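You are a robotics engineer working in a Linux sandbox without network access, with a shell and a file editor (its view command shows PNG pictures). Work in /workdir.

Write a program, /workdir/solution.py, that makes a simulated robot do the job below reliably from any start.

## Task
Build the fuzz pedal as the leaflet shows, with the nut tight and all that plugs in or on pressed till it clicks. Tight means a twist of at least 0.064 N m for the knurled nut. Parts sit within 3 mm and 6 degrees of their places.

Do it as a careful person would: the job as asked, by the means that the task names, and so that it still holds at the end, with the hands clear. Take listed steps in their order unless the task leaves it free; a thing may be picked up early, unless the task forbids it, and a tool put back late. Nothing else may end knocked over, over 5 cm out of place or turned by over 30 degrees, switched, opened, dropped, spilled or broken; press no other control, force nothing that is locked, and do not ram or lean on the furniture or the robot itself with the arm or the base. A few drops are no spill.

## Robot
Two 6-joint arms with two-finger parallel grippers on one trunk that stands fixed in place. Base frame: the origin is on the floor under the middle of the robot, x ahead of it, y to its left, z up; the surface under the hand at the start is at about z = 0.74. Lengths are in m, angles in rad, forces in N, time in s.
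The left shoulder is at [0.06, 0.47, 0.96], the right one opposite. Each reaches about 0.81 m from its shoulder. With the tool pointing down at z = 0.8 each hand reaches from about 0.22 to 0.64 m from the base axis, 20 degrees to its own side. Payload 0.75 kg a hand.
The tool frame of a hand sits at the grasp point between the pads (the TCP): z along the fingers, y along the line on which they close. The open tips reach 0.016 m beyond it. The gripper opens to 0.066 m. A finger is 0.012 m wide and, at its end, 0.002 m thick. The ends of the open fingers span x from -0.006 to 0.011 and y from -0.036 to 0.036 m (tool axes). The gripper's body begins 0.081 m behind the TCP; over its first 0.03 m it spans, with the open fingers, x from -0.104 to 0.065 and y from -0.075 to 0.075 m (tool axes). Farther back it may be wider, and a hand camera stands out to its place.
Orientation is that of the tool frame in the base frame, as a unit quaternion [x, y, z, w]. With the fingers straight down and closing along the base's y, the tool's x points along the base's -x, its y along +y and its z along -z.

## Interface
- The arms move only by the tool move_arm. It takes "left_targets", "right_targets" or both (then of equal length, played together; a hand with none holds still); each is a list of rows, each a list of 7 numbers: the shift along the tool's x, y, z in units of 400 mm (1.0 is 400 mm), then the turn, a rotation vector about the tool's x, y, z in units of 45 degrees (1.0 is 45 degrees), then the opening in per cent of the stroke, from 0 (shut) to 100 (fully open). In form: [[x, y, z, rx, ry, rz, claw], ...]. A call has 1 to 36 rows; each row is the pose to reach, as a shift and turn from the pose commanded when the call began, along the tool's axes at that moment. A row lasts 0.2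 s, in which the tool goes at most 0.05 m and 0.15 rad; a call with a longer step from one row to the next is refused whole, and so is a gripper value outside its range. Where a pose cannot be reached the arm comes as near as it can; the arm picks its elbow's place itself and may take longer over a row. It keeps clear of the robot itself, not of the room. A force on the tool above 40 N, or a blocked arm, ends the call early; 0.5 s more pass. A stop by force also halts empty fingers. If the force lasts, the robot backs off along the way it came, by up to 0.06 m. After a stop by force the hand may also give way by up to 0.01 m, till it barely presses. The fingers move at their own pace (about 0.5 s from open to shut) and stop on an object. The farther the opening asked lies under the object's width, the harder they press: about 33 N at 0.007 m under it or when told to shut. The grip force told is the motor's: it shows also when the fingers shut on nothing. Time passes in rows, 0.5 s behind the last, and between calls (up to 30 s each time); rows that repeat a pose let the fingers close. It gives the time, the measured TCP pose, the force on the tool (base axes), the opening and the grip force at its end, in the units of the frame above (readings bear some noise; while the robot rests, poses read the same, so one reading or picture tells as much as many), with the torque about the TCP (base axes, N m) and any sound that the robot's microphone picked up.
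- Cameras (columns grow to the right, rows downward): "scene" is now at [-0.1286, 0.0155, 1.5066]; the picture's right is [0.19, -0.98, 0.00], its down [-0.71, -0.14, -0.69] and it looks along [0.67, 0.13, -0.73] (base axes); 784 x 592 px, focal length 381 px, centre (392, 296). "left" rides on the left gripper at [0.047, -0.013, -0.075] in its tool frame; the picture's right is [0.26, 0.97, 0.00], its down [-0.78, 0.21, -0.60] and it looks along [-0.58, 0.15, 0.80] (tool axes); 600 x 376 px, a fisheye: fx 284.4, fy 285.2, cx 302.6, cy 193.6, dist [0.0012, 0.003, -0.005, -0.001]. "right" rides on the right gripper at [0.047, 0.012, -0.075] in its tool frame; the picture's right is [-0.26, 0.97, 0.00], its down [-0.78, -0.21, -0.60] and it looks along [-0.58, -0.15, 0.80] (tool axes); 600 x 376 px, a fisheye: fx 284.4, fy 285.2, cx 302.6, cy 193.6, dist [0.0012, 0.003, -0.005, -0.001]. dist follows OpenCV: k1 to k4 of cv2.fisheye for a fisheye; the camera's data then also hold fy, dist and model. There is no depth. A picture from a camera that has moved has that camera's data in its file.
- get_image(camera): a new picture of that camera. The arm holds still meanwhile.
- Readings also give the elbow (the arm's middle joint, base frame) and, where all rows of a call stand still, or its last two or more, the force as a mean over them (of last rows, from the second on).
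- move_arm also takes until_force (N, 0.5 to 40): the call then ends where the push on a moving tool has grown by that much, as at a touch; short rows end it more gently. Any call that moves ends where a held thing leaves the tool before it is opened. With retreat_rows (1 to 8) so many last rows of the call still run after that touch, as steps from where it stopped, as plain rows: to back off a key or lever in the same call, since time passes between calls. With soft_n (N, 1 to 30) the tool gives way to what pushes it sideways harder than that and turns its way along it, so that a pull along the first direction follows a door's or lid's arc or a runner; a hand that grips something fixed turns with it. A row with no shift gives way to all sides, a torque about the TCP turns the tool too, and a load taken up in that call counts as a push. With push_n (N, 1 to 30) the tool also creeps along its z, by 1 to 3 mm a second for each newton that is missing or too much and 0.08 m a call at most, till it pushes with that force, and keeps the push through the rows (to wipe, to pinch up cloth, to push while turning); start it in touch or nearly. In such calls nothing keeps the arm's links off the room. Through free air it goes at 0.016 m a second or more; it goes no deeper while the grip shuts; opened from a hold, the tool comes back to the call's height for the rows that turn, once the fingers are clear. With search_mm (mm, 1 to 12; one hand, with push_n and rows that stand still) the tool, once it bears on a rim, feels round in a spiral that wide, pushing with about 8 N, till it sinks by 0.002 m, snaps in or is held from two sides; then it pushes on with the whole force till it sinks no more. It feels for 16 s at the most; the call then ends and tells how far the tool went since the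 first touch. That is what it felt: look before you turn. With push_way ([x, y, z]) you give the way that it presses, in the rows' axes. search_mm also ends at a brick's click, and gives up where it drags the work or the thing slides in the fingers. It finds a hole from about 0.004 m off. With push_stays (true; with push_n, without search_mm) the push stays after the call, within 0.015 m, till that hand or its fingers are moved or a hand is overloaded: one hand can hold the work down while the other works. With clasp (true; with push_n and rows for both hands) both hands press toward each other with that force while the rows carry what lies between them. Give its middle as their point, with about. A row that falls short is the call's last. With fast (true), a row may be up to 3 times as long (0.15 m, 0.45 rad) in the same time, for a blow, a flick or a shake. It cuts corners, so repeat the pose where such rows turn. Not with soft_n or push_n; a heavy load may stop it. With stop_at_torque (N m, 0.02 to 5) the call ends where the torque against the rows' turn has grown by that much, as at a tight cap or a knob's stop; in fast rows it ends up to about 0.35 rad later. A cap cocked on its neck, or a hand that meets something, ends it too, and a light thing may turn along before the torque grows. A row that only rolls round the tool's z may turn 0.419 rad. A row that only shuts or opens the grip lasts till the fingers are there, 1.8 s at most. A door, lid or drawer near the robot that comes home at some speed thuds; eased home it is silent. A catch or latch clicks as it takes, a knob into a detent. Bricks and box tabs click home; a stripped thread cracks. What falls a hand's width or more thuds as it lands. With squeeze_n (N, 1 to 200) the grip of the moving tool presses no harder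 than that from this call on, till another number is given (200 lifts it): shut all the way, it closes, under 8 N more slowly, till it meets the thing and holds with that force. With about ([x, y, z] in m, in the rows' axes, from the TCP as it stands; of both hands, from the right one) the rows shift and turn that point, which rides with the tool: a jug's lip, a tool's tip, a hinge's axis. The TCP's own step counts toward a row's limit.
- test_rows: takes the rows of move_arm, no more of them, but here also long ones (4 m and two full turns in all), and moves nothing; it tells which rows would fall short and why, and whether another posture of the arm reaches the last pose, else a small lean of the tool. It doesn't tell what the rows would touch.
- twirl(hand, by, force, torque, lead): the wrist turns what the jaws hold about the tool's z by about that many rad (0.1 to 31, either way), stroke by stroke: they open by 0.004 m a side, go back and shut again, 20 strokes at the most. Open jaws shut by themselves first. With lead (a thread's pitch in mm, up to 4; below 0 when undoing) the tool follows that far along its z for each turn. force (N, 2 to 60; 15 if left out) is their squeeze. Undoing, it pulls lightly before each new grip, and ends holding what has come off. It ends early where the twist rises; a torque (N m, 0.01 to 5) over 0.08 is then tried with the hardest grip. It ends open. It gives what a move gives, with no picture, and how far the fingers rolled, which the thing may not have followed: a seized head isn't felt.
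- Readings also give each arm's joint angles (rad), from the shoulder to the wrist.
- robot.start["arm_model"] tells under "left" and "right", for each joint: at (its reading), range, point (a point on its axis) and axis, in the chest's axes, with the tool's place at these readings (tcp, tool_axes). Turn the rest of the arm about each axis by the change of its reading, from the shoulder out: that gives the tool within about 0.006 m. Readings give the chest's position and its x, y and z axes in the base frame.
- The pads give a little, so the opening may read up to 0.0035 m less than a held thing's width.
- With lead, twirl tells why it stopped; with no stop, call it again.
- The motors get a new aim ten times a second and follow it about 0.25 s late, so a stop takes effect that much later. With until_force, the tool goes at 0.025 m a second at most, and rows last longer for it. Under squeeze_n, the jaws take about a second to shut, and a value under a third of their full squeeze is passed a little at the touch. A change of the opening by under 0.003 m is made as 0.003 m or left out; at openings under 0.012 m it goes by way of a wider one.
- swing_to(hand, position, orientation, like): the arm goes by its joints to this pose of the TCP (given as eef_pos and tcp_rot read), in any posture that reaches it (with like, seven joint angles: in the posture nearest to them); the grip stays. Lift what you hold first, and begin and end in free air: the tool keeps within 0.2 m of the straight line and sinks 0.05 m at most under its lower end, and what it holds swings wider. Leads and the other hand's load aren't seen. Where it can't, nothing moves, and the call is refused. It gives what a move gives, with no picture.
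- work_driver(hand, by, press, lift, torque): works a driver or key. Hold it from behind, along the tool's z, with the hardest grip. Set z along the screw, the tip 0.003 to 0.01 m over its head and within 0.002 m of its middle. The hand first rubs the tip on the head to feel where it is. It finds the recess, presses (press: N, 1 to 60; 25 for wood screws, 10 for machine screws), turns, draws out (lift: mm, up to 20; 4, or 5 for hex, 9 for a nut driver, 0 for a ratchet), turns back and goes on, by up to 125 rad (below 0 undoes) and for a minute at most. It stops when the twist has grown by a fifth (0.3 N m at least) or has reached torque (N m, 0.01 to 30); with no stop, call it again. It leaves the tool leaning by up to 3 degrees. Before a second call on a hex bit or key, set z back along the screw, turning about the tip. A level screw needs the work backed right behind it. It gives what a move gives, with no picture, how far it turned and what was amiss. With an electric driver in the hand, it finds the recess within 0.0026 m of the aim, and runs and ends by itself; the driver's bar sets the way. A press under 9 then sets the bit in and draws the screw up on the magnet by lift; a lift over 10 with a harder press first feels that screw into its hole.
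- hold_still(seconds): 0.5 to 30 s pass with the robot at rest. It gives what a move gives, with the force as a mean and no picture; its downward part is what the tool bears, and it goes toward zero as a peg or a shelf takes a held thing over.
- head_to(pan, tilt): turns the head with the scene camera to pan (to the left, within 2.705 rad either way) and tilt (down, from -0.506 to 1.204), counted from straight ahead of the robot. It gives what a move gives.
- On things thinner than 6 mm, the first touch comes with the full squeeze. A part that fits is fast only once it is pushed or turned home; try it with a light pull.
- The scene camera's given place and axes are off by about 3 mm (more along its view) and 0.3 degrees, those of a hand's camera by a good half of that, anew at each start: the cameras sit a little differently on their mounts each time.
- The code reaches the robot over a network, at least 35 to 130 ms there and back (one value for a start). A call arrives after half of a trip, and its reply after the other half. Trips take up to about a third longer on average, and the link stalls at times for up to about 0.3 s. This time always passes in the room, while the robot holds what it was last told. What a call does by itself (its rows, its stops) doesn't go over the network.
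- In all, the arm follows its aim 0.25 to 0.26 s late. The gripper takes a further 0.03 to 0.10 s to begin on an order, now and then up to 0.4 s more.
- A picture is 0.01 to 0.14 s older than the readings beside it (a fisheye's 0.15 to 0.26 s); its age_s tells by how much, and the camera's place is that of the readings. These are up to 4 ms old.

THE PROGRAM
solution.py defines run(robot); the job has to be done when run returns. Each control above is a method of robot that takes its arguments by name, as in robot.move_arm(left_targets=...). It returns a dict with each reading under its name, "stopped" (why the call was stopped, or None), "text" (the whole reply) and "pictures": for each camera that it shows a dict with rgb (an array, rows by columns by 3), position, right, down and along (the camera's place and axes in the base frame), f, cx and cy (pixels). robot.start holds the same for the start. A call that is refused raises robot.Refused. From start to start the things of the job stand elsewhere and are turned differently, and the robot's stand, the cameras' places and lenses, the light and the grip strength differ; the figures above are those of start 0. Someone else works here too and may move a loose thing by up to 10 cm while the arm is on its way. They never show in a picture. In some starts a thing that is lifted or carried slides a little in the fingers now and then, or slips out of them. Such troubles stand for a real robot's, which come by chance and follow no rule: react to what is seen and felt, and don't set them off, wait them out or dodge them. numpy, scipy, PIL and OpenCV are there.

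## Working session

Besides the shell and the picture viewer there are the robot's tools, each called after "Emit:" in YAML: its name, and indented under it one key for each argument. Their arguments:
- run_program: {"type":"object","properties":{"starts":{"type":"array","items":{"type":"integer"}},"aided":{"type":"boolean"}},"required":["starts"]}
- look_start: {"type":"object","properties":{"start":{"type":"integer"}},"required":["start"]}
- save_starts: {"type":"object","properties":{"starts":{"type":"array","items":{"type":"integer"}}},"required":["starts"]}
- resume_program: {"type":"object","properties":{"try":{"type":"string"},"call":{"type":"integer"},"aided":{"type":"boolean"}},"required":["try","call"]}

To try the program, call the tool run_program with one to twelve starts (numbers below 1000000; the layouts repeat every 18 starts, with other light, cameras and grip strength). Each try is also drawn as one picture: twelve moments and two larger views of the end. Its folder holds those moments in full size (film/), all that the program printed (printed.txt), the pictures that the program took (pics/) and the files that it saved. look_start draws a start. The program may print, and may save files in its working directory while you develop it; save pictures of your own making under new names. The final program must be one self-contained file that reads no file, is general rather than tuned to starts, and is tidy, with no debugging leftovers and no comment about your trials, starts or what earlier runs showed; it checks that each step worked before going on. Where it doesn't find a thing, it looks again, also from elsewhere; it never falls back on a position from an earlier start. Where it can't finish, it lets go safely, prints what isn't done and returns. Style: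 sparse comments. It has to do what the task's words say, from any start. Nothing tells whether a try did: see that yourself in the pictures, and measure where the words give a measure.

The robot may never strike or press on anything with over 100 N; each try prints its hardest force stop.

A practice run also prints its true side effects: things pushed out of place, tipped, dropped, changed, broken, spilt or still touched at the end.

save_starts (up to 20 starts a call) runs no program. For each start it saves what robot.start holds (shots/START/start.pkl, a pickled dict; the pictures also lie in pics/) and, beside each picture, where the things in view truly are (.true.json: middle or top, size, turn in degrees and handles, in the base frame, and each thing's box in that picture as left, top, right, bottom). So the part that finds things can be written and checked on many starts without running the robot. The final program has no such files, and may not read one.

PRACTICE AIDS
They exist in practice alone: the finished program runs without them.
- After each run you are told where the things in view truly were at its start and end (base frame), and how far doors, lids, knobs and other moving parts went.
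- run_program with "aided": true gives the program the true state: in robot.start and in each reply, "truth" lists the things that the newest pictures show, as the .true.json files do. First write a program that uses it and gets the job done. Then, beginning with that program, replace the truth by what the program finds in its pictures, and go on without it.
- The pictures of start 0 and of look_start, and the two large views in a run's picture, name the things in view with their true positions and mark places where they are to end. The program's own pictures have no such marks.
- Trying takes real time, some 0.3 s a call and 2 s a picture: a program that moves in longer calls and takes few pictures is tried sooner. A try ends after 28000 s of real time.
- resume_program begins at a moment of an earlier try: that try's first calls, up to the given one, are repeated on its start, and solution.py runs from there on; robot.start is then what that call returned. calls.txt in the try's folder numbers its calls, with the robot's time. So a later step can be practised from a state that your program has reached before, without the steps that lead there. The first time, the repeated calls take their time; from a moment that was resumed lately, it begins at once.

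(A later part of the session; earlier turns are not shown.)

View /workdir/pics/ends.png

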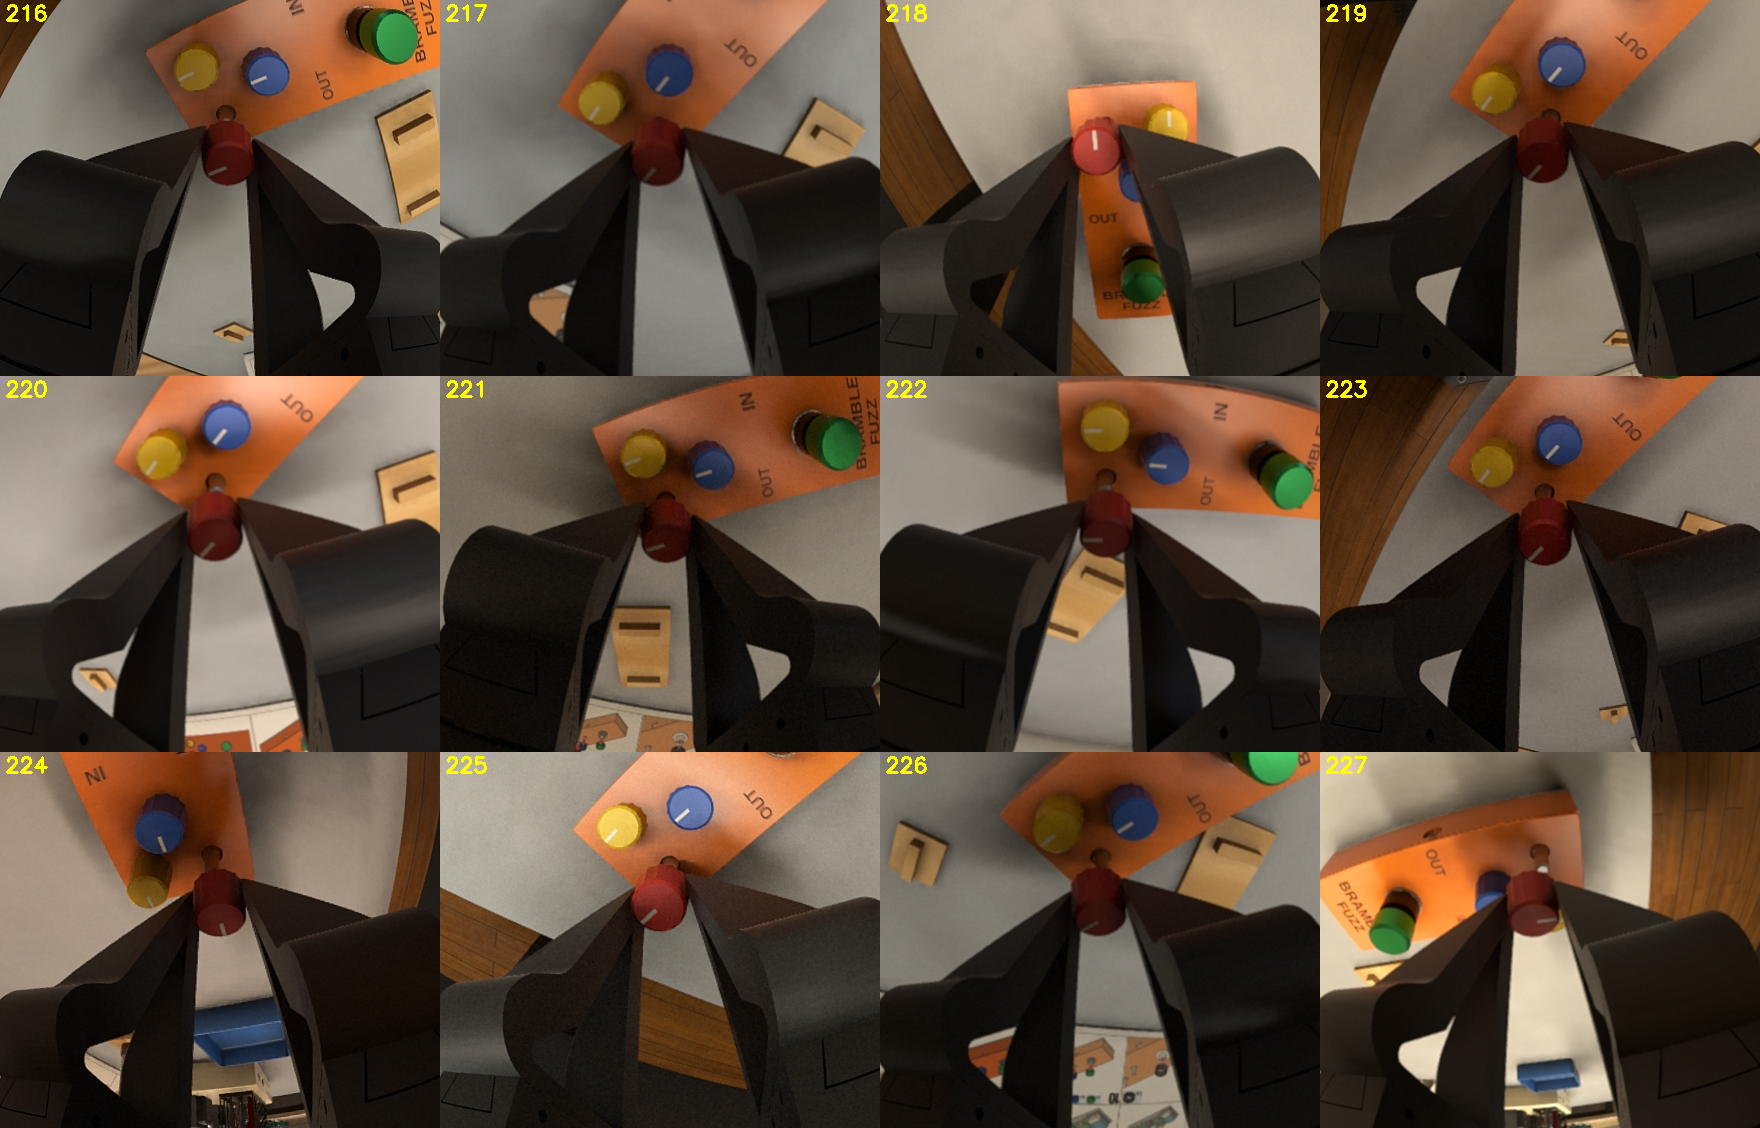

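Emit:
run_program:
  starts: [228,229,230,231,232,233,234,235,236,237,238,239]

```text
start 228: the program ran to its end; ended at 1622 s after 978 calls; force stops 0; side effects: none; picture: runs/082_start228/film.png
truly, at the start (base frame, m): pedal base middle [0.467, -0.163, 0.75], turned -89.0 degrees; pedal cover middle [0.492, -0.248, 0.755], turned -90.0 degrees; switch washer middle [0.46, -0.354, 0.754], turned -71.0 degrees; circuit board middle [0.477, -0.064, 0.756], turned -113.0 degrees; pedal battery middle [0.628, -0.106, 0.748], turned 50.0 degrees; transistor middle [0.398, 0.172, 0.745], turned 148.0 degrees; transistor middle [0.333, 0.132, 0.745], turned 168.0 degrees; white jack socket middle [0.574, -0.121, 0.747], turned 56.0 degrees; black jack socket middle [0.471, 0.159, 0.747], turned -50.0 degrees; red potentiometer middle [0.65, 0.123, 0.748], turned 19.0 degrees; yellow potentiometer middle [0.565, 0.083, 0.748], turned -156.0 degrees; blue potentiometer middle [0.477, 0.069, 0.748], turned -13.0 degrees; foot switch middle [0.34, 0.071, 0.748], turned -170.0 degrees; knurled nut middle [0.56, -0.422, 0.744], turned 158.0 degrees; red knob middle [0.326, -0.272, 0.748], turned 88.0 degrees; yellow knob middle [0.542, -0.306, 0.748], turned 157.0 degrees
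truly, at the end (base frame, m): pedal base middle [0.337, -0.079, 0.75], turned -179.0 degrees; pedal cover middle [0.337, -0.079, 0.76], turned -179.0 degrees; switch washer middle [0.337, -0.057, 0.776], turned -148.0 degrees; circuit board middle [0.338, -0.094, 0.757], turned -179.0 degrees; pedal battery middle [0.337, -0.024, 0.757], turned -179.0 degrees; transistor middle [0.356, -0.056, 0.763], turned -92.0 degrees; transistor middle [0.319, -0.057, 0.763], turned 90.0 degrees; white jack socket middle [0.354, -0.084, 0.764], turned -179.0 degrees; black jack socket middle [0.322, -0.085, 0.764], turned -179.0 degrees; red potentiometer middle [0.352, -0.132, 0.773], turned 90.0 degrees; yellow potentiometer middle [0.325, -0.133, 0.773], turned 91.0 degrees; blue potentiometer middle [0.338, -0.109, 0.773], turned 91.0 degrees; foot switch middle [0.337, -0.057, 0.777], turned -180.0 degrees; knurled nut middle [0.337, -0.057, 0.782], turned 160.0 degrees; red knob middle [0.352, -0.132, 0.785], turned -179.0 degrees; yellow knob middle [0.325, -0.133, 0.785], turned -179.0 degrees

start 229: the program ran to its end; ended at 1429 s after 843 calls; force stops 0; side effects: none; picture: runs/082_start229/film.png
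truly, at the start (base frame, m): pedal base middle [0.398, -0.12, 0.75], turned -90.0 degrees; pedal cover middle [0.419, -0.221, 0.755], turned -95.0 degrees; switch washer middle [0.471, -0.315, 0.754], turned -87.0 degrees; circuit board middle [0.419, -0.044, 0.756], turned -88.0 degrees; pedal battery middle [0.396, 0.1, 0.748], turned -49.0 degrees; transistor middle [0.237, 0.093, 0.745], turned 95.0 degrees; transistor middle [0.212, -0.039, 0.745], turned 36.0 degrees; white jack socket middle [0.425, 0.015, 0.747], turned 12.0 degrees; black jack socket middle [0.522, -0.018, 0.747], turned 18.0 degrees; red potentiometer middle [0.327, 0.025, 0.748], turned 157.0 degrees; yellow potentiometer middle [0.329, 0.11, 0.748], turned -12.0 degrees; blue potentiometer middle [0.246, 0.129, 0.748], turned -165.0 degrees; foot switch middle [0.516, -0.134, 0.748], turned -76.0 degrees; knurled nut middle [0.393, -0.287, 0.744], turned -19.0 degrees; red knob middle [0.431, -0.403, 0.748], turned 140.0 degrees; yellow knob middle [0.529, -0.265, 0.748], turned -113.0 degrees
truly, at the end (base frame, m): pedal base middle [0.389, -0.118, 0.75], turned -96.0 degrees; pedal cover middle [0.389, -0.118, 0.76], turned -96.0 degrees; switch washer middle [0.367, -0.116, 0.776], turned -66.0 degrees; circuit board middle [0.404, -0.119, 0.757], turned -96.0 degrees; pedal battery middle [0.335, -0.112, 0.757], turned -95.0 degrees; transistor middle [0.369, -0.097, 0.763], turned -96.0 degrees; transistor middle [0.365, -0.134, 0.763], turned -96.0 degrees; white jack socket middle [0.397, -0.102, 0.764], turned -95.0 degrees; black jack socket middle [0.393, -0.134, 0.764], turned -95.0 degrees; red potentiometer middle [0.444, -0.11, 0.773], turned 84.0 degrees; blue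 potentiometer middle [0.419, -0.121, 0.773], turned -6.0 degrees; knurled nut middle [0.367, -0.115, 0.782], turned -24.0 degrees; red knob middle [0.444, -0.11, 0.785], turned -97.0 degrees; yellow knob middle [0.441, -0.137, 0.785], turned -93.0 degrees; blue knob middle [0.419, -0.121, 0.785], turned -95.0 degrees; switch topper middle [0.367, -0.115, 0.797], turned -123.0 degrees

start 230: the program ran to its end; ended at 2345 s after 1263 calls; force stops 13, the hardest at 44 N; side effects: none; picture: runs/082_start230/film.png
truly, at the start (base frame, m): pedal base middle [0.448, -0.029, 0.75], turned -95.0 degrees; pedal cover middle [0.45, -0.141, 0.755], turned -92.0 degrees; switch washer middle [0.509, -0.262, 0.754], turned -95.0 degrees; circuit board middle [0.476, 0.102, 0.756], turned -90.0 degrees; pedal battery middle [0.286, 0.044, 0.748], turned -92.0 degrees; transistor middle [0.531, 0.194, 0.745], turned 131.0 degrees; white jack socket middle [0.515, 0.037, 0.747], turned -37.0 degrees; black jack socket middle [0.577, -0.106, 0.747], turned -117.0 degrees; red potentiometer middle [0.33, 0.216, 0.748], turned -110.0 degrees; yellow potentiometer middle [0.349, 0.061, 0.748], turned 174.0 degrees; blue potentiometer middle [0.38, 0.16, 0.748], turned -167.0 degrees; foot switch middle [0.337, -0.152, 0.748], turned -78.0 degrees; knurled nut middle [0.341, -0.257, 0.744], turned 126.0 degrees; red knob middle [0.453, -0.27, 0.748], turned -64.0 degrees; yellow knob middle [0.356, -0.205, 0.748], turned -82.0 degrees; blue knob middle [0.594, 0.069, 0.748], turned 138.0 degrees
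truly, at the end (base frame, m): pedal base middle [0.35, -0.039, 0.75], turned -92.0 degrees; pedal cover middle [0.35, -0.039, 0.76], turned -92.0 degrees; switch washer middle [0.328, -0.039, 0.776], turned -30.0 degrees; black jack socket middle [0.355, -0.055, 0.764], turned -91.0 degrees; yellow potentiometer middle [0.403, -0.053, 0.773], turned -1.0 degrees; knurled nut middle [0.328, -0.038, 0.782], turned 125.0 degrees; red knob middle [0.404, -0.026, 0.785], turned -91.0 degrees; yellow knob middle [0.403, -0.053, 0.785], turned -91.0 degrees; blue knob middle [0.38, -0.039, 0.785], turned -92.0 degrees; switch topper middle [0.328, -0.038, 0.797], turned -123.0 degrees; thumb nut middle [0.424, 0.602, 0.906], turned -90.0 degrees; black block middle [0.409, -0.463, 0.795], turned -90.0 degrees; guard cage middle [0.424, 0.67, 0.857], turned -90.0 degrees; red block middle [0.337, -0.535, 0.783], turned -86.0 degrees; valve shield middle [0.424, 0.67, 0.838], turned -90.0 degrees; red block middle [0.481, -0.463, 0.783], turned -92.0 degrees
 (the readings are from after the stop); the commanded pose is now the measured one
Trouble with fitting the transistor 2: stopped in row 7 (right hand): the force on the tool passed its limit at 42 N (the readings are from after the stop); the commanded pose is now the measured one
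Trouble with fitting the transistor 2: stopped in row 7 (right hand): the force on the tool passed its limit at 42 N (the readings are from after the stop); the commanded pose is now the measured one
Trouble with fitting the transistor 2: stopped in row 7 (right hand): the force on the tool passed its limit at 41 N (the readings are from after the stop); the commanded pose is now the measured one
Trouble with fitting the transistor 2: stopped in row 6 (right hand): the force on the tool passed its limit at 43 N (the readings are from after the stop); the commanded pose is now the measured one
Trouble with fitting the transistor 2: stopped in row 7 (right hand): the force on the tool passed its limit at 42 N (the readings are from after the stop); the commanded pose is now the measured one
Trouble with fitting the transistor 2: stopped in row 7 (right hand): the force on the tool passed its limit at 42 N (the readings are from after the stop); the commanded pose is now the measured one
Trouble with fitting the transistor 2: stopped in row 6 (right hand): the force on the tool passed its limit at 43 N (the readings are from after the stop); the commanded pose is now the measured one
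Trouble with fitting the transistor 2: stopped in row 7 (right hand): the force on the tool passed its limit at 44 N (the readings are from after the stop); the commanded pose is now the measured one
Trouble with fitting the transistor 2: stopped in row 6 (right hand): the force on the tool passed its limit at 41 N (the readings are from after the stop); the commanded pose is now the measured one
Trouble with fitting the transistor 2: stopped in row 6 (right hand): the force on the tool passed its limit at 42 N (the readings are from after the stop); the commanded pose is now the measured one
Trouble with fitting the transistor 2: stopped in row 7 (right hand): the force on the tool passed its limit at 41 N (the readings are from after the stop); the commanded pose is now the measured one
Trouble with fitting the transistor 2: the transistor 2 is not where it was
Trouble with fitting the transistor 2: the transistor 2 is not in the fingers
Trouble with fitting the cover: the cover is not where it was

start 231: the program ran to its end; ended at 1529 s after 880 calls; force stops 0; side effects: none; picture: runs/082_start231/film.png
truly, at the start (base frame, m): pedal base middle [0.287, -0.105, 0.75], turned 5.0 degrees; pedal cover middle [0.47, -0.148, 0.755], turned -91.0 degrees; switch washer middle [0.523, -0.236, 0.754], turned -73.0 degrees; circuit board middle [0.489, 0.093, 0.756], turned -98.0 degrees; pedal battery middle [0.416, 0.231, 0.748], turned 29.0 degrees; transistor middle [0.333, 0.167, 0.745], turned -110.0 degrees; transistor middle [0.446, -0.058, 0.745], turned -61.0 degrees; white jack socket middle [0.262, 0.092, 0.747], turned -18.0 degrees; black jack socket middle [0.494, 0.171, 0.747], turned 3.0 degrees; red potentiometer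 middle [0.579, 0.142, 0.748], turned 71.0 degrees; yellow potentiometer middle [0.433, 0.013, 0.748], turned -177.0 degrees; blue potentiometer middle [0.348, 0.078, 0.748], turned -52.0 degrees; foot switch middle [0.511, 0.239, 0.748], turned 83.0 degrees; knurled nut middle [0.549, -0.309, 0.744], turned 135.0 degrees; red knob middle [0.38, -0.076, 0.748], turned -177.0 degrees; yellow knob middle [0.435, -0.306, 0.748], turned -178.0 degrees
truly, at the end (base frame, m): pedal base middle [0.313, -0.091, 0.75], turned -3.0 degrees; pedal cover middle [0.313, -0.092, 0.76], turned -2.0 degrees; switch washer middle [0.313, -0.113, 0.776], turned 148.0 degrees; foot switch middle [0.312, -0.113, 0.777], turned 177.0 degrees; knurled nut middle [0.312, -0.113, 0.782], turned 134.0 degrees; red knob middle [0.302, -0.037, 0.785], turned -4.0 degrees; yellow knob middle [0.329, -0.038, 0.785], turned -2.0 degrees; blue knob middle [0.315, -0.061, 0.785], turned -2.0 degrees; switch topper middle [0.312, -0.113, 0.797], turned -40.0 degrees; thumb nut middle [0.424, 0.602, 0.906], turned -90.0 degrees; black block middle [0.409, -0.463, 0.795], turned -90.0 degrees; guard cage middle [0.424, 0.67, 0.857], turned -90.0 degrees; red block middle [0.337, -0.535, 0.783], turned -86.0 degrees; teal block middle [0.409, -0.535, 0.77], turned -94.0 degrees; red block middle [0.481, -0.463, 0.783], turned -92.0 degrees; valve shield middle [0.424, 0.67, 0.838], turned -90.0 degrees

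start 232: the program ran to its end; ended at 1961 s after 1107 calls; force stops 0; side effects: none; picture: runs/082_start232/film.png
truly, at the start (base frame, m): pedal base middle [0.442, -0.09, 0.75], turned -90.0 degrees; pedal cover middle [0.44, -0.18, 0.755], turned -81.0 degrees; switch washer middle [0.491, -0.258, 0.754], turned -85.0 degrees; circuit board middle [0.433, 0.014, 0.756], turned -110.0 degrees; pedal battery middle [0.279, -0.038, 0.748], turned 138.0 degrees; transistor middle [0.475, 0.175, 0.745], turned -37.0 degrees; white jack socket middle [0.319, 0.076, 0.747], turned 12.0 degrees; black jack socket middle [0.371, 0.168, 0.747], turned 139.0 degrees; red potentiometer middle [0.563, -0.042, 0.748], turned 34.0 degrees; yellow potentiometer middle [0.426, 0.105, 0.748], turned 38.0 degrees; blue potentiometer middle [0.558, 0.035, 0.748], turned -69.0 degrees; foot switch middle [0.567, 0.222, 0.748], turned -1.0 degrees; knurled nut middle [0.371, -0.267, 0.744], turned -155.0 degrees; red knob middle [0.5, -0.323, 0.748], turned 142.0 degrees; yellow knob middle [0.549, -0.151, 0.748], turned -51.0 degrees; blue knob middle [0.325, -0.237, 0.748], turned -50.0 degrees
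truly, at the end (base frame, m): pedal base middle [0.348, -0.099, 0.75], turned -58.0 degrees; pedal cover middle [0.347, -0.1, 0.76], turned -59.0 degrees; switch washer middle [0.328, -0.111, 0.776], turned 115.0 degrees; circuit board middle [0.361, -0.091, 0.757], turned -59.0 degrees; pedal battery middle [0.301, -0.128, 0.757], turned -58.0 degrees; red potentiometer middle [0.386, -0.06, 0.773], turned -149.0 degrees; foot switch middle [0.329, -0.111, 0.777], turned -60.0 degrees; knurled nut middle [0.329, -0.111, 0.782], turned -4.0 degrees; red knob middle [0.386, -0.06, 0.785], turned -59.0 degrees; yellow knob middle [0.401, -0.083, 0.785], turned -56.0 degrees; blue knob middle [0.373, -0.084, 0.785], turned -55.0 degrees; switch topper middle [0.329, -0.111, 0.797], turned 60.0 degrees; thumb nut middle [0.424, 0.552, 0.906], turned -90.0 degrees; guard cage middle [0.424, 0.62, 0.857], turned -90.0 degrees; black block middle [0.409, -0.513, 0.795], turned -90.0 degrees; thumb nut middle [0.424, 0.688, 0.906], turned -90.0 degrees
Trouble with fitting the battery: the battery does not go home

start 233: the program ran to its end; ended at 1739 s after 1017 calls; force stops 0; side effects: none; picture: runs/082_start233/film.png
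truly, at the start (base frame, m): pedal base middle [0.451, -0.074, 0.75], turned -87.0 degrees; pedal cover middle [0.457, -0.168, 0.755], turned -103.0 degrees; switch washer middle [0.479, -0.265, 0.754], turned -104.0 degrees; circuit board middle [0.404, 0.047, 0.756], turned -109.0 degrees; pedal battery middle [0.339, 0.192, 0.748], turned -31.0 degrees; transistor middle [0.256, 0.067, 0.745], turned 109.0 degrees; transistor middle [0.582, -0.042, 0.745], turned -108.0 degrees; white jack socket middle [0.511, 0.062, 0.747], turned 24.0 degrees; black jack socket middle [0.451, 0.13, 0.747], turned 175.0 degrees; red potentiometer middle [0.503, 0.17, 0.748], turned 1.0 degrees; yellow potentiometer middle [0.271, 0.024, 0.748], turned 14.0 degrees; blue potentiometer middle [0.377, -0.261, 0.748], turned 55.0 degrees; foot switch middle [0.333, -0.034, 0.748], turned 96.0 degrees; knurled nut middle [0.451, -0.338, 0.744], turned 49.0 degrees; red knob middle [0.328, -0.334, 0.748], turned -97.0 degrees; yellow knob middle [0.561, -0.284, 0.748], turned 81.0 degrees
truly, at the end (base frame, m): pedal base middle [0.338, -0.068, 0.75], turned -31.0 degrees; pedal cover middle [0.338, -0.068, 0.76], turned -31.0 degrees; switch washer middle [0.326, -0.087, 0.776], turned 29.0 degrees; circuit board middle [0.346, -0.055, 0.757], turned -32.0 degrees; red potentiometer middle [0.355, -0.015, 0.773], turned 148.0 degrees; yellow potentiometer middle [0.378, -0.029, 0.773], turned 57.0 degrees; foot switch middle [0.326, -0.087, 0.777], turned -124.0 degrees; knurled nut middle [0.326, -0.087, 0.782], turned -132.0 degrees; red knob middle [0.355, -0.015, 0.785], turned -33.0 degrees; yellow knob middle [0.378, -0.029, 0.785], turned -31.0 degrees; blue knob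 middle [0.354, -0.042, 0.785], turned -31.0 degrees; switch topper middle [0.326, -0.087, 0.797], turned 135.0 degrees; thumb nut middle [0.424, 0.552, 0.906], turned -90.0 degrees; guard cage middle [0.424, 0.62, 0.857], turned -90.0 degrees; black block middle [0.409, -0.513, 0.795], turned -90.0 degrees; valve shield middle [0.424, 0.62, 0.838], turned -90.0 degrees
Trouble with fitting the transistor 1: the transistor 1 is not where it was
Trouble with fitting the black jack: the black jack does not go home
Trouble with fitting the yellow pot: the yellow pot does not go home
Trouble with tightening the nut: stopped in row 11 (right hand): the held thing left the tool; the commanded pose is now the measured one
Trouble with fitting the cap: the cap is not in the fingers

start 234: the program ran to its end; ended at 1788 s after 1043 calls; force stops 0; side effects: none; picture: runs/082_start234/film.png
truly, at the start (base frame, m): pedal base middle [0.441, 0.007, 0.75], turned -79.0 degrees; pedal cover middle [0.431, -0.1, 0.755], turned -86.0 degrees; switch washer middle [0.564, -0.158, 0.754], turned -86.0 degrees; circuit board middle [0.467, 0.1, 0.756], turned -98.0 degrees; pedal battery middle [0.597, 0.282, 0.748], turned -66.0 degrees; transistor middle [0.325, 0.175, 0.745], turned 33.0 degrees; white jack socket middle [0.444, 0.162, 0.747], turned -116.0 degrees; black jack socket middle [0.609, 0.182, 0.747], turned -76.0 degrees; red potentiometer middle [0.49, 0.297, 0.748], turned 168.0 degrees; yellow potentiometer middle [0.601, 0.013, 0.748], turned -77.0 degrees; blue potentiometer middle [0.442, 0.202, 0.748], turned 172.0 degrees; foot switch middle [0.288, 0.092, 0.748], turned 58.0 degrees; knurled nut middle [0.436, -0.19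, 0.744], turned -104.0 degrees; red knob middle [0.567, -0.034, 0.748], turned 116.0 degrees; yellow knob middle [0.386, -0.247, 0.748], turned 43.0 degrees; blue knob middle [0.378, -0.186, 0.748], turned 32.0 degrees
truly, at the end (base frame, m): pedal base middle [0.339, 0.05, 0.75], turned 167.0 degrees; pedal cover middle [0.339, 0.05, 0.76], turned 167.0 degrees; switch washer middle [0.344, 0.071, 0.776], turned -41.0 degrees; knurled nut middle [0.344, 0.072, 0.782], turned 60.0 degrees; red knob middle [0.34, -0.005, 0.785], turned 166.0 degrees; yellow knob middle [0.314, 0.001, 0.785], turned 166.0 degrees; blue knob middle [0.332, 0.021, 0.785], turned 166.0 degrees; switch topper middle [0.344, 0.072, 0.797], turned -89.0 degrees; thumb nut middle [0.424, 0.652, 0.906], turned -90.0 degrees; black block middle [0.409, -0.413, 0.795], turned -90.0 degrees; red block middle [0.337, -0.485, 0.783], turned -86.0 degrees; teal block middle [0.409, -0.485, 0.77], turned -94.0 degrees; yellow block middle [0.337, -0.413, 0.758], turned -89.0 degrees; red block middle [0.481, -0.413, 0.783], turned -92.0 degrees; guard cage middle [0.424, 0.72, 0.857], turned -90.0 degrees; scrap tray middle [0.377, 0.492, 0.755], turned -90.0 degrees
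Trouble with placing the base: stopped in row 3 (left hand): the held thing left the tool; the commanded pose is now the measured one
Trouble with placing the base: stopped in row 9 (left hand): the held thing left the tool; the commanded pose is now the measured one
Trouble with placing the base: stopped in row 5 (left hand): the held thing left the tool; the commanded pose is now the measured one
Trouble with fitting the yellow pot: the yellow pot does not go home

start 235: the program ran to its end; ended at 1588 s after 884 calls; force stops 0; side effects: none; picture: runs/082_start235/film.png
truly, at the start (base frame, m): pedal base middle [0.369, -0.064, 0.75], turned -90.0 degrees; pedal cover middle [0.392, -0.198, 0.755], turned -90.0 degrees; switch washer middle [0.466, -0.275, 0.754], turned -110.0 degrees; circuit board middle [0.406, 0.058, 0.756], turned -73.0 degrees; pedal battery middle [0.333, 0.248, 0.748], turned -78.0 degrees; transistor middle [0.3, 0.181, 0.745], turned 29.0 degrees; transistor middle [0.249, -0.018, 0.745], turned -103.0 degrees; white jack socket middle [0.241, 0.078, 0.747], turned -86.0 degrees; black jack socket middle [0.499, -0.073, 0.747], turned 12.0 degrees; red potentiometer middle [0.431, 0.159, 0.748], turned 116.0 degrees; yellow potentiometer middle [0.572, 0.145, 0.748], turned 90.0 degrees; blue potentiometer middle [0.475, 0.24, 0.748], turned 72.0 degrees; foot switch middle [0.54, -0.125, 0.748], turned -112.0 degrees; knurled nut middle [0.529, 0.062, 0.744], turned 125.0 degrees; red knob middle [0.404, -0.264, 0.748], turned -80.0 degrees; yellow knob middle [0.557, -0.187, 0.748], turned 92.0 degrees
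truly, at the end (base frame, m): pedal base middle [0.365, -0.067, 0.75], turned -87.0 degrees; pedal cover middle [0.365, -0.067, 0.76], turned -87.0 degrees; switch washer middle [0.343, -0.068, 0.776], turned -26.0 degrees; black jack socket middle [0.372, -0.083, 0.764], turned -87.0 degrees; red potentiometer middle [0.418, -0.051, 0.773], turned 3.0 degrees; yellow potentiometer middle [0.419, -0.078, 0.773], turned -177.0 degrees; blue potentiometer middle [0.395, -0.065, 0.773], turned 3.0 degrees; foot switch middle [0.343, -0.068, 0.777], turned 93.0 degrees; knurled nut middle [0.343, -0.068, 0.782], turned 157.0 degrees; red knob middle [0.418, -0.051, 0.785], turned -88.0 degrees; yellow knob middle [0.419, -0.078, 0.785], turned -87.0 degrees; blue knob middle [0.395, -0.065, 0.785], turned -90.0 degrees; switch topper middle [0.343, -0.068, 0.797], turned -61.0 degrees; thumb nut middle [0.374, 0.552, 0.906], turned -90.0 degrees; guard cage middle [0.374, 0.62, 0.857], turned -90.0 degrees; thumb nut middle [0.374, 0.688, 0.906], turned -90.0 degrees

start 236: the program ran to its end; ended at 1557 s after 931 calls; force stops 0; side effects: none; picture: runs/082_start236/film.png
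truly, at the start (base frame, m): pedal base middle [0.41, 0.088, 0.75], turned -97.0 degrees; pedal cover middle [0.442, 0.002, 0.755], turned -90.0 degrees; switch washer middle [0.517, -0.076, 0.754], turned -85.0 degrees; circuit board middle [0.442, 0.218, 0.756], turned -90.0 degrees; pedal battery middle [0.295, 0.263, 0.748], turned 41.0 degrees; transistor middle [0.649, 0.382, 0.745], turned -173.0 degrees; transistor middle [0.481, 0.151, 0.745], turned 4.0 degrees; white jack socket middle [0.523, 0.165, 0.747], turned 28.0 degrees; black jack socket middle [0.562, 0.289, 0.747], turned 143.0 degrees; red potentiometer middle [0.53, 0.107, 0.748], turned 93.0 degrees; yellow potentiometer middle [0.333, 0.191, 0.748], turned -122.0 degrees; blue potentiometer middle [0.575, 0.236, 0.748], turned 140.0 degrees; foot switch middle [0.273, 0.123, 0.748], turned -126.0 degrees; knurled nut middle [0.572, 0.168, 0.744], turned 102.0 degrees; red knob middle [0.399, -0.09, 0.748], turned -148.0 degrees; yellow knob middle [0.584, -0.048, 0.748], turned 79.0 degrees
truly, at the end (base frame, m): pedal base middle [0.317, 0.058, 0.75], turned -26.0 degrees; pedal cover middle [0.317, 0.058, 0.76], turned -27.0 degrees; switch washer middle [0.307, 0.038, 0.776], turned -50.0 degrees; knurled nut middle [0.307, 0.038, 0.782], turned 15.0 degrees; red knob middle [0.329, 0.112, 0.785], turned -27.0 degrees; yellow knob middle [0.353, 0.1, 0.785], turned -27.0 degrees; blue knob middle [0.33, 0.085, 0.785], turned -26.0 degrees; switch topper middle [0.307, 0.038, 0.797], turned -20.0 degrees; red block middle [0.337, -0.385, 0.783], turned -86.0 degrees; teal block middle [0.409, -0.385, 0.77], turned -94.0 degrees; black block middle [0.409, -0.313, 0.795], turned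 -90.0 degrees; diffuser board middle [0.454, -0.54, 0.762], turned -90.0 degrees; thumb nut middle [0.424, 0.752, 0.906], turned -90.0 degrees; blown valve middle [0.517, 0.571, 0.786], turned -90.0 degrees; scrap tray middle [0.377, 0.592, 0.755], turned -90.0 degrees; yellow block middle [0.337, -0.313, 0.758], turned -89.0 degrees
Trouble with fitting the cover: the cover is not in the fingers

start 237: the program ran to its end; ended at 1457 s after 870 calls; force stops 0; side effects: none; picture: runs/082_start237/film.png
truly, at the start (base frame, m): pedal base middle [0.354, -0.371, 0.75], turned -85.0 degrees; pedal cover middle [0.442, -0.117, 0.755], turned 133.0 degrees; switch washer middle [0.566, -0.172, 0.754], turned -71.0 degrees; circuit board middle [0.505, 0.053, 0.756], turned -94.0 degrees; pedal battery middle [0.392, 0.145, 0.748], turned 130.0 degrees; transistor middle [0.587, 0.006, 0.745], turned 156.0 degrees; transistor middle [0.34, -0.127, 0.745], turned 99.0 degrees; white jack socket middle [0.363, 0.044, 0.747], turned 169.0 degrees; black jack socket middle [0.385, 0.232, 0.747], turned 30.0 degrees; red potentiometer middle [0.468, 0.168, 0.748], turned -31.0 degrees; yellow potentiometer middle [0.292, 0.158, 0.748], turned -163.0 degrees; blue potentiometer middle [0.292, -0.12, 0.748], turned -71.0 degrees; foot switch middle [0.53, 0.183, 0.748], turned 77.0 degrees; knurled nut middle [0.532, -0.354, 0.744], turned 118.0 degrees; red knob middle [0.464, -0.351, 0.748], turned -158.0 degrees; yellow knob middle [0.53, -0.259, 0.748], turned -102.0 degrees
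truly, at the end (base frame, m): pedal base middle [0.314, 0.058, 0.75], turned 178.0 degrees; pedal cover middle [0.314, 0.059, 0.76], turned 178.0 degrees; switch washer middle [0.315, 0.08, 0.776], turned -2.0 degrees; red potentiometer middle [0.326, 0.004, 0.773], turned 88.0 degrees; yellow potentiometer middle [0.299, 0.005, 0.773], turned 88.0 degrees; blue potentiometer middle [0.313, 0.028, 0.773], turned 89.0 degrees; knurled nut middle [0.315, 0.08, 0.782], turned -62.0 degrees; red knob middle [0.326, 0.004, 0.785], turned 178.0 degrees; yellow knob middle [0.299, 0.005, 0.785], turned 178.0 degrees; blue knob middle [0.313, 0.028, 0.785], turned 177.0 degrees; switch topper middle [0.315, 0.08, 0.797], turned 85.0 degrees; thumb nut middle [0.424, 0.552, 0.906], turned -90.0 degrees; guard cage middle [0.424, 0.62, 0.857], turned -90.0 degrees; valve shield middle [0.424, 0.62, 0.838], turned -90.0 degrees; thumb nut middle [0.424, 0.688, 0.906], turned -90.0 degrees; black block middle [0.409, -0.513, 0.795], turned -90.0 degrees
Trouble with placing the base: stopped in row 13 (right hand): the held thing left the tool; the commanded pose is now the measured one

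start 238: the program ran to its end; ended at 1771 s after 1025 calls; force stops 0; side effects: none; picture: runs/082_start238/film.png
truly, at the start (base frame, m): pedal base middle [0.444, -0.066, 0.75], turned -94.0 degrees; pedal cover middle [0.417, -0.171, 0.755], turned -89.0 degrees; switch washer middle [0.54, -0.268, 0.754], turned -100.0 degrees; circuit board middle [0.462, 0.056, 0.756], turned -85.0 degrees; pedal battery middle [0.605, -0.072, 0.748], turned 92.0 degrees; transistor middle [0.472, -0.006, 0.745], turned -82.0 degrees; transistor middle [0.592, 0.132, 0.745], turned -162.0 degrees; white jack socket middle [0.268, 0.071, 0.747], turned -168.0 degrees; black jack socket middle [0.459, 0.243, 0.747], turned 159.0 degrees; red potentiometer middle [0.297, -0.09, 0.748], turned 66.0 degrees; yellow potentiometer middle [0.493, 0.128, 0.748], turned -91.0 degrees; blue potentiometer middle [0.352, 0.189, 0.748], turned 126.0 degrees; foot switch middle [0.599, -0.142, 0.748], turned 2.0 degrees; knurled nut middle [0.296, -0.204, 0.744], turned 69.0 degrees; red knob middle [0.385, -0.284, 0.748], turned -82.0 degrees; yellow knob middle [0.433, -0.271, 0.748], turned -145.0 degrees
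truly, at the end (base frame, m): pedal base middle [0.339, -0.01, 0.75], turned -154.0 degrees; pedal cover middle [0.339, -0.01, 0.76], turned -155.0 degrees; switch washer middle [0.329, 0.009, 0.776], turned 53.0 degrees; circuit board middle [0.346, -0.024, 0.757], turned -154.0 degrees; pedal battery middle [0.316, 0.039, 0.757], turned -154.0 degrees; white jack socket middle [0.356, -0.009, 0.764], turned -154.0 degrees; red potentiometer middle [0.375, -0.053, 0.773], turned 116.0 degrees; yellow potentiometer middle [0.351, -0.065, 0.773], turned -154.0 degrees; blue potentiometer middle [0.353, -0.037, 0.773], turned -64.0 degrees; knurled nut middle [0.33, 0.009, 0.782], turned -67.0 degrees; red knob middle [0.375, -0.053, 0.785], turned -155.0 degrees; yellow knob middle [0.351, -0.065, 0.785], turned -154.0 degrees; blue knob middle [0.353, -0.037, 0.785], turned -154.0 degrees; switch topper middle [0.33, 0.009, 0.797], turned 4.0 degrees; thumb nut middle [0.424, 0.552, 0.906], turned -90.0 degrees; guard cage middle [0.424, 0.62, 0.857], turned -90.0 degrees
Trouble with fitting the transistor 2: the transistor 2 does not go home
Trouble with tightening the nut: stopped in row 8 (right hand): the held thing left the tool; the commanded pose is now the measured one
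Trouble with tightening the nut: stopped in row 11 (right hand): the held thing left the tool; the commanded pose is now the measured one

start 239: the program ran to its end; ended at 1714 s after 1032 calls; force stops 0; side effects: none; picture: runs/082_start239/film.png
truly, at the start (base frame, m): pedal base middle [0.379, 0.014, 0.75], turned -95.0 degrees; pedal cover middle [0.445, -0.077, 0.755], turned -91.0 degrees; switch washer middle [0.438, -0.179, 0.754], turned -89.0 degrees; circuit board middle [0.544, 0.091, 0.756], turned -67.0 degrees; pedal battery middle [0.426, 0.26, 0.748], turned 15.0 degrees; transistor middle [0.322, 0.18, 0.745], turned -62.0 degrees; white jack socket middle [0.379, 0.161, 0.747], turned -46.0 degrees; black jack socket middle [0.539, 0.164, 0.747], turned -26.0 degrees; red potentiometer middle [0.346, -0.068, 0.748], turned -90.0 degrees; yellow potentiometer middle [0.269, 0.165, 0.748], turned -26.0 degrees; blue potentiometer middle [0.455, 0.367, 0.748], turned -1.0 degrees; foot switch middle [0.416, 0.153, 0.748], turned 92.0 degrees; knurled nut middle [0.574, -0.143, 0.744], turned -28.0 degrees; red knob middle [0.548, 0.02, 0.748], turned -177.0 degrees; yellow knob middle [0.381, -0.144, 0.748], turned 34.0 degrees; blue knob middle [0.321, -0.222, 0.748], turned -123.0 degrees
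truly, at the end (base frame, m): pedal base middle [0.36, 0.073, 0.75], turned -139.0 degrees; pedal cover middle [0.36, 0.073, 0.76], turned -139.0 degrees; switch washer middle [0.345, 0.09, 0.776], turned 10.0 degrees; black jack socket middle [0.351, 0.058, 0.764], turned -139.0 degrees; knurled nut middle [0.345, 0.089, 0.782], turned 13.0 degrees; red knob middle [0.405, 0.041, 0.785], turned -139.0 degrees; yellow knob middle [0.385, 0.023, 0.785], turned -138.0 degrees; blue knob middle [0.379, 0.05, 0.785], turned -139.0 degrees; switch topper middle [0.345, 0.089, 0.797], turned -127.0 degrees; thumb nut middle [0.424, 0.652, 0.906], turned -90.0 degrees; black block middle [0.409, -0.413, 0.795], turned -90.0 degrees; red block middle [0.337, -0.485, 0.783], turned -86.0 degrees; teal block middle [0.409, -0.485, 0.77], turned -94.0 degrees; yellow block middle [0.337, -0.413, 0.758], turned -89.0 degrees; red block middle [0.481, -0.413, 0.783], turned -92.0 degrees; blown valve middle [0.517, 0.471, 0.786], turned -90.0 degrees
Trouble with fitting the blue pot: the blue pot does not go home
Trouble with fitting the switch: the switch does not go home
Trouble with tightening the nut: stopped in row 11 (left hand): the held thing left the tool; the commanded pose is now the measured one
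```

```bash
cd /workdir; cat runs/082_start230/printed.txt | cut -c1-200; grep -n -v -E "^[0-9]+ [0-9.]+ s (move_arm|get_image)$" runs/082_start230/calls.txt | head -60; ls runs/082_start230/film
```

```text
Trouble with fitting the transistor 2: stopped in row 7 (right hand): the force on the tool passed its limit at 44 N (the readings are from after the stop); the commanded pose is now the measured one
Trouble with fitting the transistor 2: stopped in row 6 (right hand): the force on the tool passed its limit at 42 N (the readings are from after the stop); the commanded pose is now the measured one
Trouble with fitting the transistor 2: stopped in row 7 (right hand): the force on the tool passed its limit at 42 N (the readings are from after the stop); the commanded pose is now the measured one
Trouble with fitting the transistor 2: stopped in row 7 (right hand): the force on the tool passed its limit at 42 N (the readings are from after the stop); the commanded pose is now the measured one
Trouble with fitting the transistor 2: stopped in row 7 (right hand): the force on the tool passed its limit at 41 N (the readings are from after the stop); the commanded pose is now the measured one
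Trouble with fitting the transistor 2: stopped in row 6 (right hand): the force on the tool passed its limit at 43 N (the readings are from after the stop); the commanded pose is now the measured one
Trouble with fitting the transistor 2: stopped in row 7 (right hand): the force on the tool passed its limit at 42 N (the readings are from after the stop); the commanded pose is now the measured one
Trouble with fitting the transistor 2: stopped in row 7 (right hand): the force on the tool passed its limit at 42 N (the readings are from after the stop); the commanded pose is now the measured one
Trouble with fitting the transistor 2: stopped in row 6 (right hand): the force on the tool passed its limit at 43 N (the readings are from after the stop); the commanded pose is now the measured one
Trouble with fitting the transistor 2: stopped in row 7 (right hand): the force on the tool passed its limit at 44 N (the readings are from after the stop); the commanded pose is now the measured one
Trouble with fitting the transistor 2: stopped in row 6 (right hand): the force on the tool passed its limit at 41 N (the readings are from after the stop); the commanded pose is now the measured one
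Trouble with fitting the transistor 2: stopped in row 6 (right hand): the force on the tool passed its limit at 42 N (the readings are from after the stop); the commanded pose is now the measured one
Trouble with fitting the transistor 2: stopped in row 7 (right hand): the force on the tool passed its limit at 41 N (the readings are from after the stop); the commanded pose is now the measured one
Trouble with fitting the transistor 2: the transistor 2 is not where it was
Trouble with fitting the transistor 2: the transistor 2 is not in the fingers
Trouble with fitting the cover: the cover is not where it was
2:2 1.9 s swing_to
5:5 7.9 s swing_to
203:203 384.8 s swing_to
227:227 428.8 s swing_to
251:251 471.9 s swing_to
276:276 521.7 s swing_to
301:301 571.0 s swing_to
326:326 620.2 s swing_to
351:351 669.6 s swing_to
376:376 720.5 s swing_to
401:401 770.9 s swing_to
426:426 821.9 s swing_to
459:459 916.8 s swing_to
494:494 1018.7 s swing_to
518:518 1064.7 s swing_to
1181:1181 2223.8 s swing_to
1254:1254 2330.1 s swing_to
00_0s.png
01_50s.png
02_138s.png
03_227s.png
04_352s.png
05_545s.png
06_842s.png
07_1049s.png
08_1296s.png
09_1594s.png
10_1963s.png
11_2345s.png
```

View /workdir/runs/082_start230/film.png

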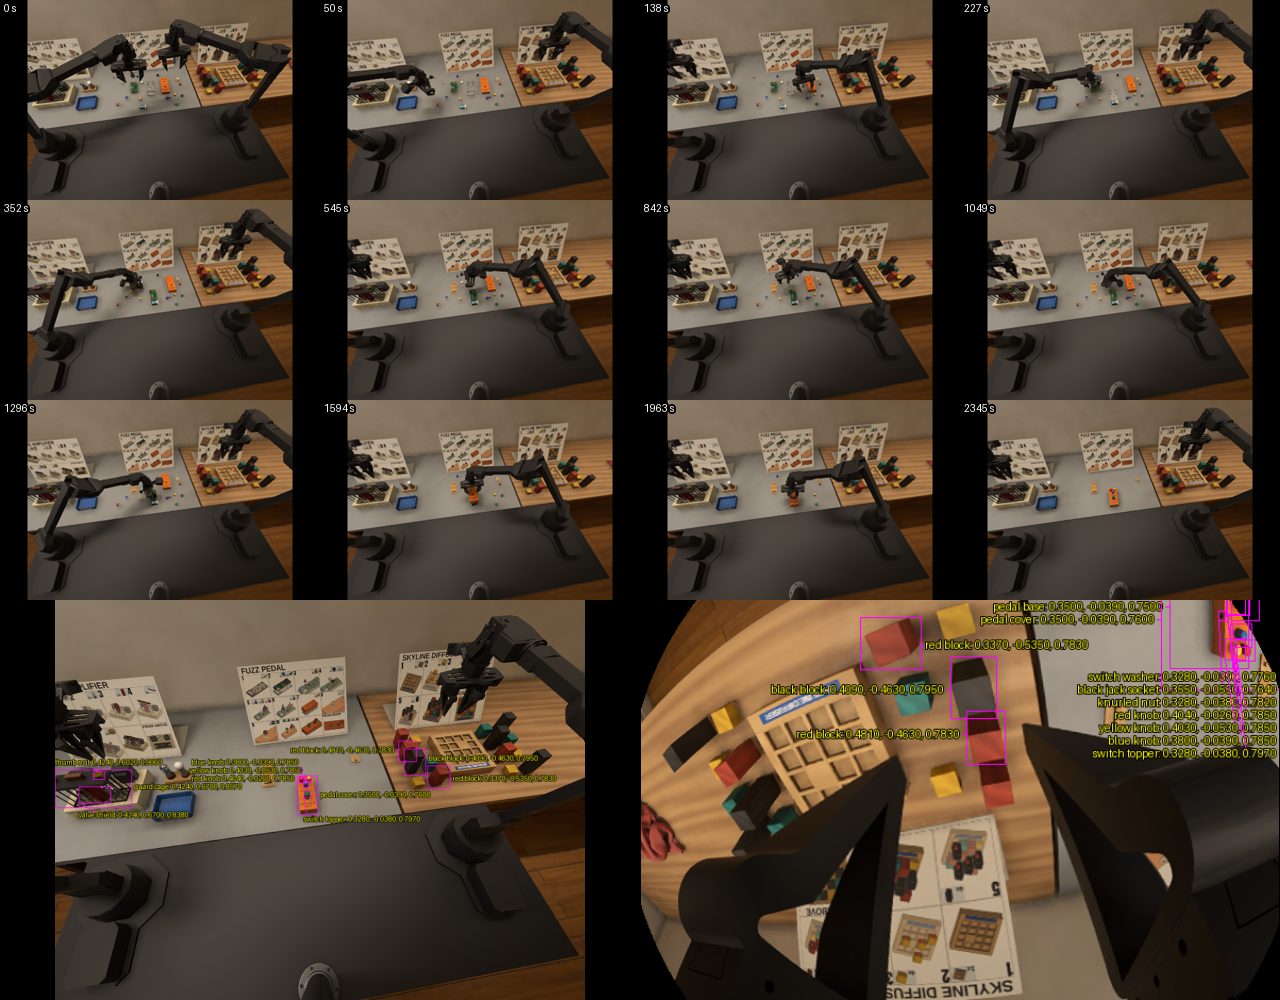

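```bash
cd /workdir && sed -n 150,232p runs/082_start230/calls.txt | tr '\n' ';' | sed 's/move_arm/m/g; s/get_image/IMG/g'; echo; ls runs/082_start230/pics | grep png | sort -n | awk -F_ '$1>140 && $1<260' | tr '\n' ' '; cat > dev/v2.py <<'EOF'
import glob, sys, cv2, numpy as np, os
d = glob.glob(f'runs/{sys.argv[1]}*')[0]; lo, hi = int(sys.argv[2]), int(sys.argv[3])
pics = [p for p in sorted(glob.glob(d + '/pics/*.png'), key=lambda p: int(os.path.basename(p).split('_')[0])) if lo <= int(os.path.basename(p).split('_')[0]) <= hi][:12]
tiles = []
for p in pics:
    im = cv2.imread(p).copy(); cv2.putText(im, os.path.basename(p), (5, 20), 0, 0.7, (0, 255, 255), 2); tiles.append(im)
tiles += [tiles[0] * 0] * (-len(tiles) % 3)
cv2.imwrite('pics/m.png', np.vstack([np.hstack(tiles[i:i + 3]) for i in range(0, len(tiles), 3)]))
EOF
python3 dev/v2.py 082_start230 178 232
```

```text
150 285.5 s m;151 286.7 s m;152 287.8 s m;153 289.0 s m;154 290.3 s m;155 290.5 s IMG;156 295.6 s m;157 300.3 s m;158 300.4 s IMG;159 302.0 s m;160 302.1 s IMG;161 303.7 s m;162 305.0 s m;163 306.2 s m;164 307.9 s m;165 309.6 s m;166 311.2 s m;167 312.9 s m;168 313.9 s m;169 315.2 s m;170 316.5 s m;171 317.5 s m;172 329.2 s m;173 333.8 s m;174 333.9 s IMG;175 335.2 s m;176 336.5 s m;177 337.7 s m;178 339.0 s m;179 340.3 s m;180 341.7 s m;181 341.9 s IMG;182 346.4 s m;183 350.7 s m;184 350.9 s IMG;185 352.4 s m;186 353.5 s m;187 354.7 s m;188 356.0 s m;189 361.5 s m;190 366.6 s m;191 366.8 s IMG;192 368.1 s m;193 369.4 s m;194 370.4 s m;195 371.7 s m;196 372.9 s m;197 373.1 s IMG;198 378.7 s m;199 378.8 s IMG;200 381.6 s m;201 382.9 s m;202 383.9 s m;203 384.8 s swing_to;204 389.5 s m;205 389.6 s IMG;206 391.7 s m;207 392.8 s m;208 394.0 s m;209 395.3 s m;210 399.8 s m;211 399.9 s IMG;212 406.7 s m;213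 406.8 s IMG;214 411.9 s m;215 412.0 s IMG;216 413.4 s m;217 414.7 s m;218 415.8 s m;219 417.0 s m;220 418.3 s m;221 418.5 s IMG;222 423.5 s m;223 423.7 s IMG;224 425.6 s m;225 426.8 s m;226 427.9 s m;227 428.8 s swing_to;228 432.8 s m;229 433.0 s IMG;230 434.4 s m;231 435.6 s m;232 436.7 s m;
141_left.png 144_left.png 160_left.png 166_left.png 168_left.png 174_left.png 183_left.png 187_left.png 189_left.png 205_left.png 212_left.png 215_left.png 223_right.png 230_right.png 232_right.png 238_right.png 245_right.png 247_right.png 249_right.png 256_right.png 258_right.png 
```

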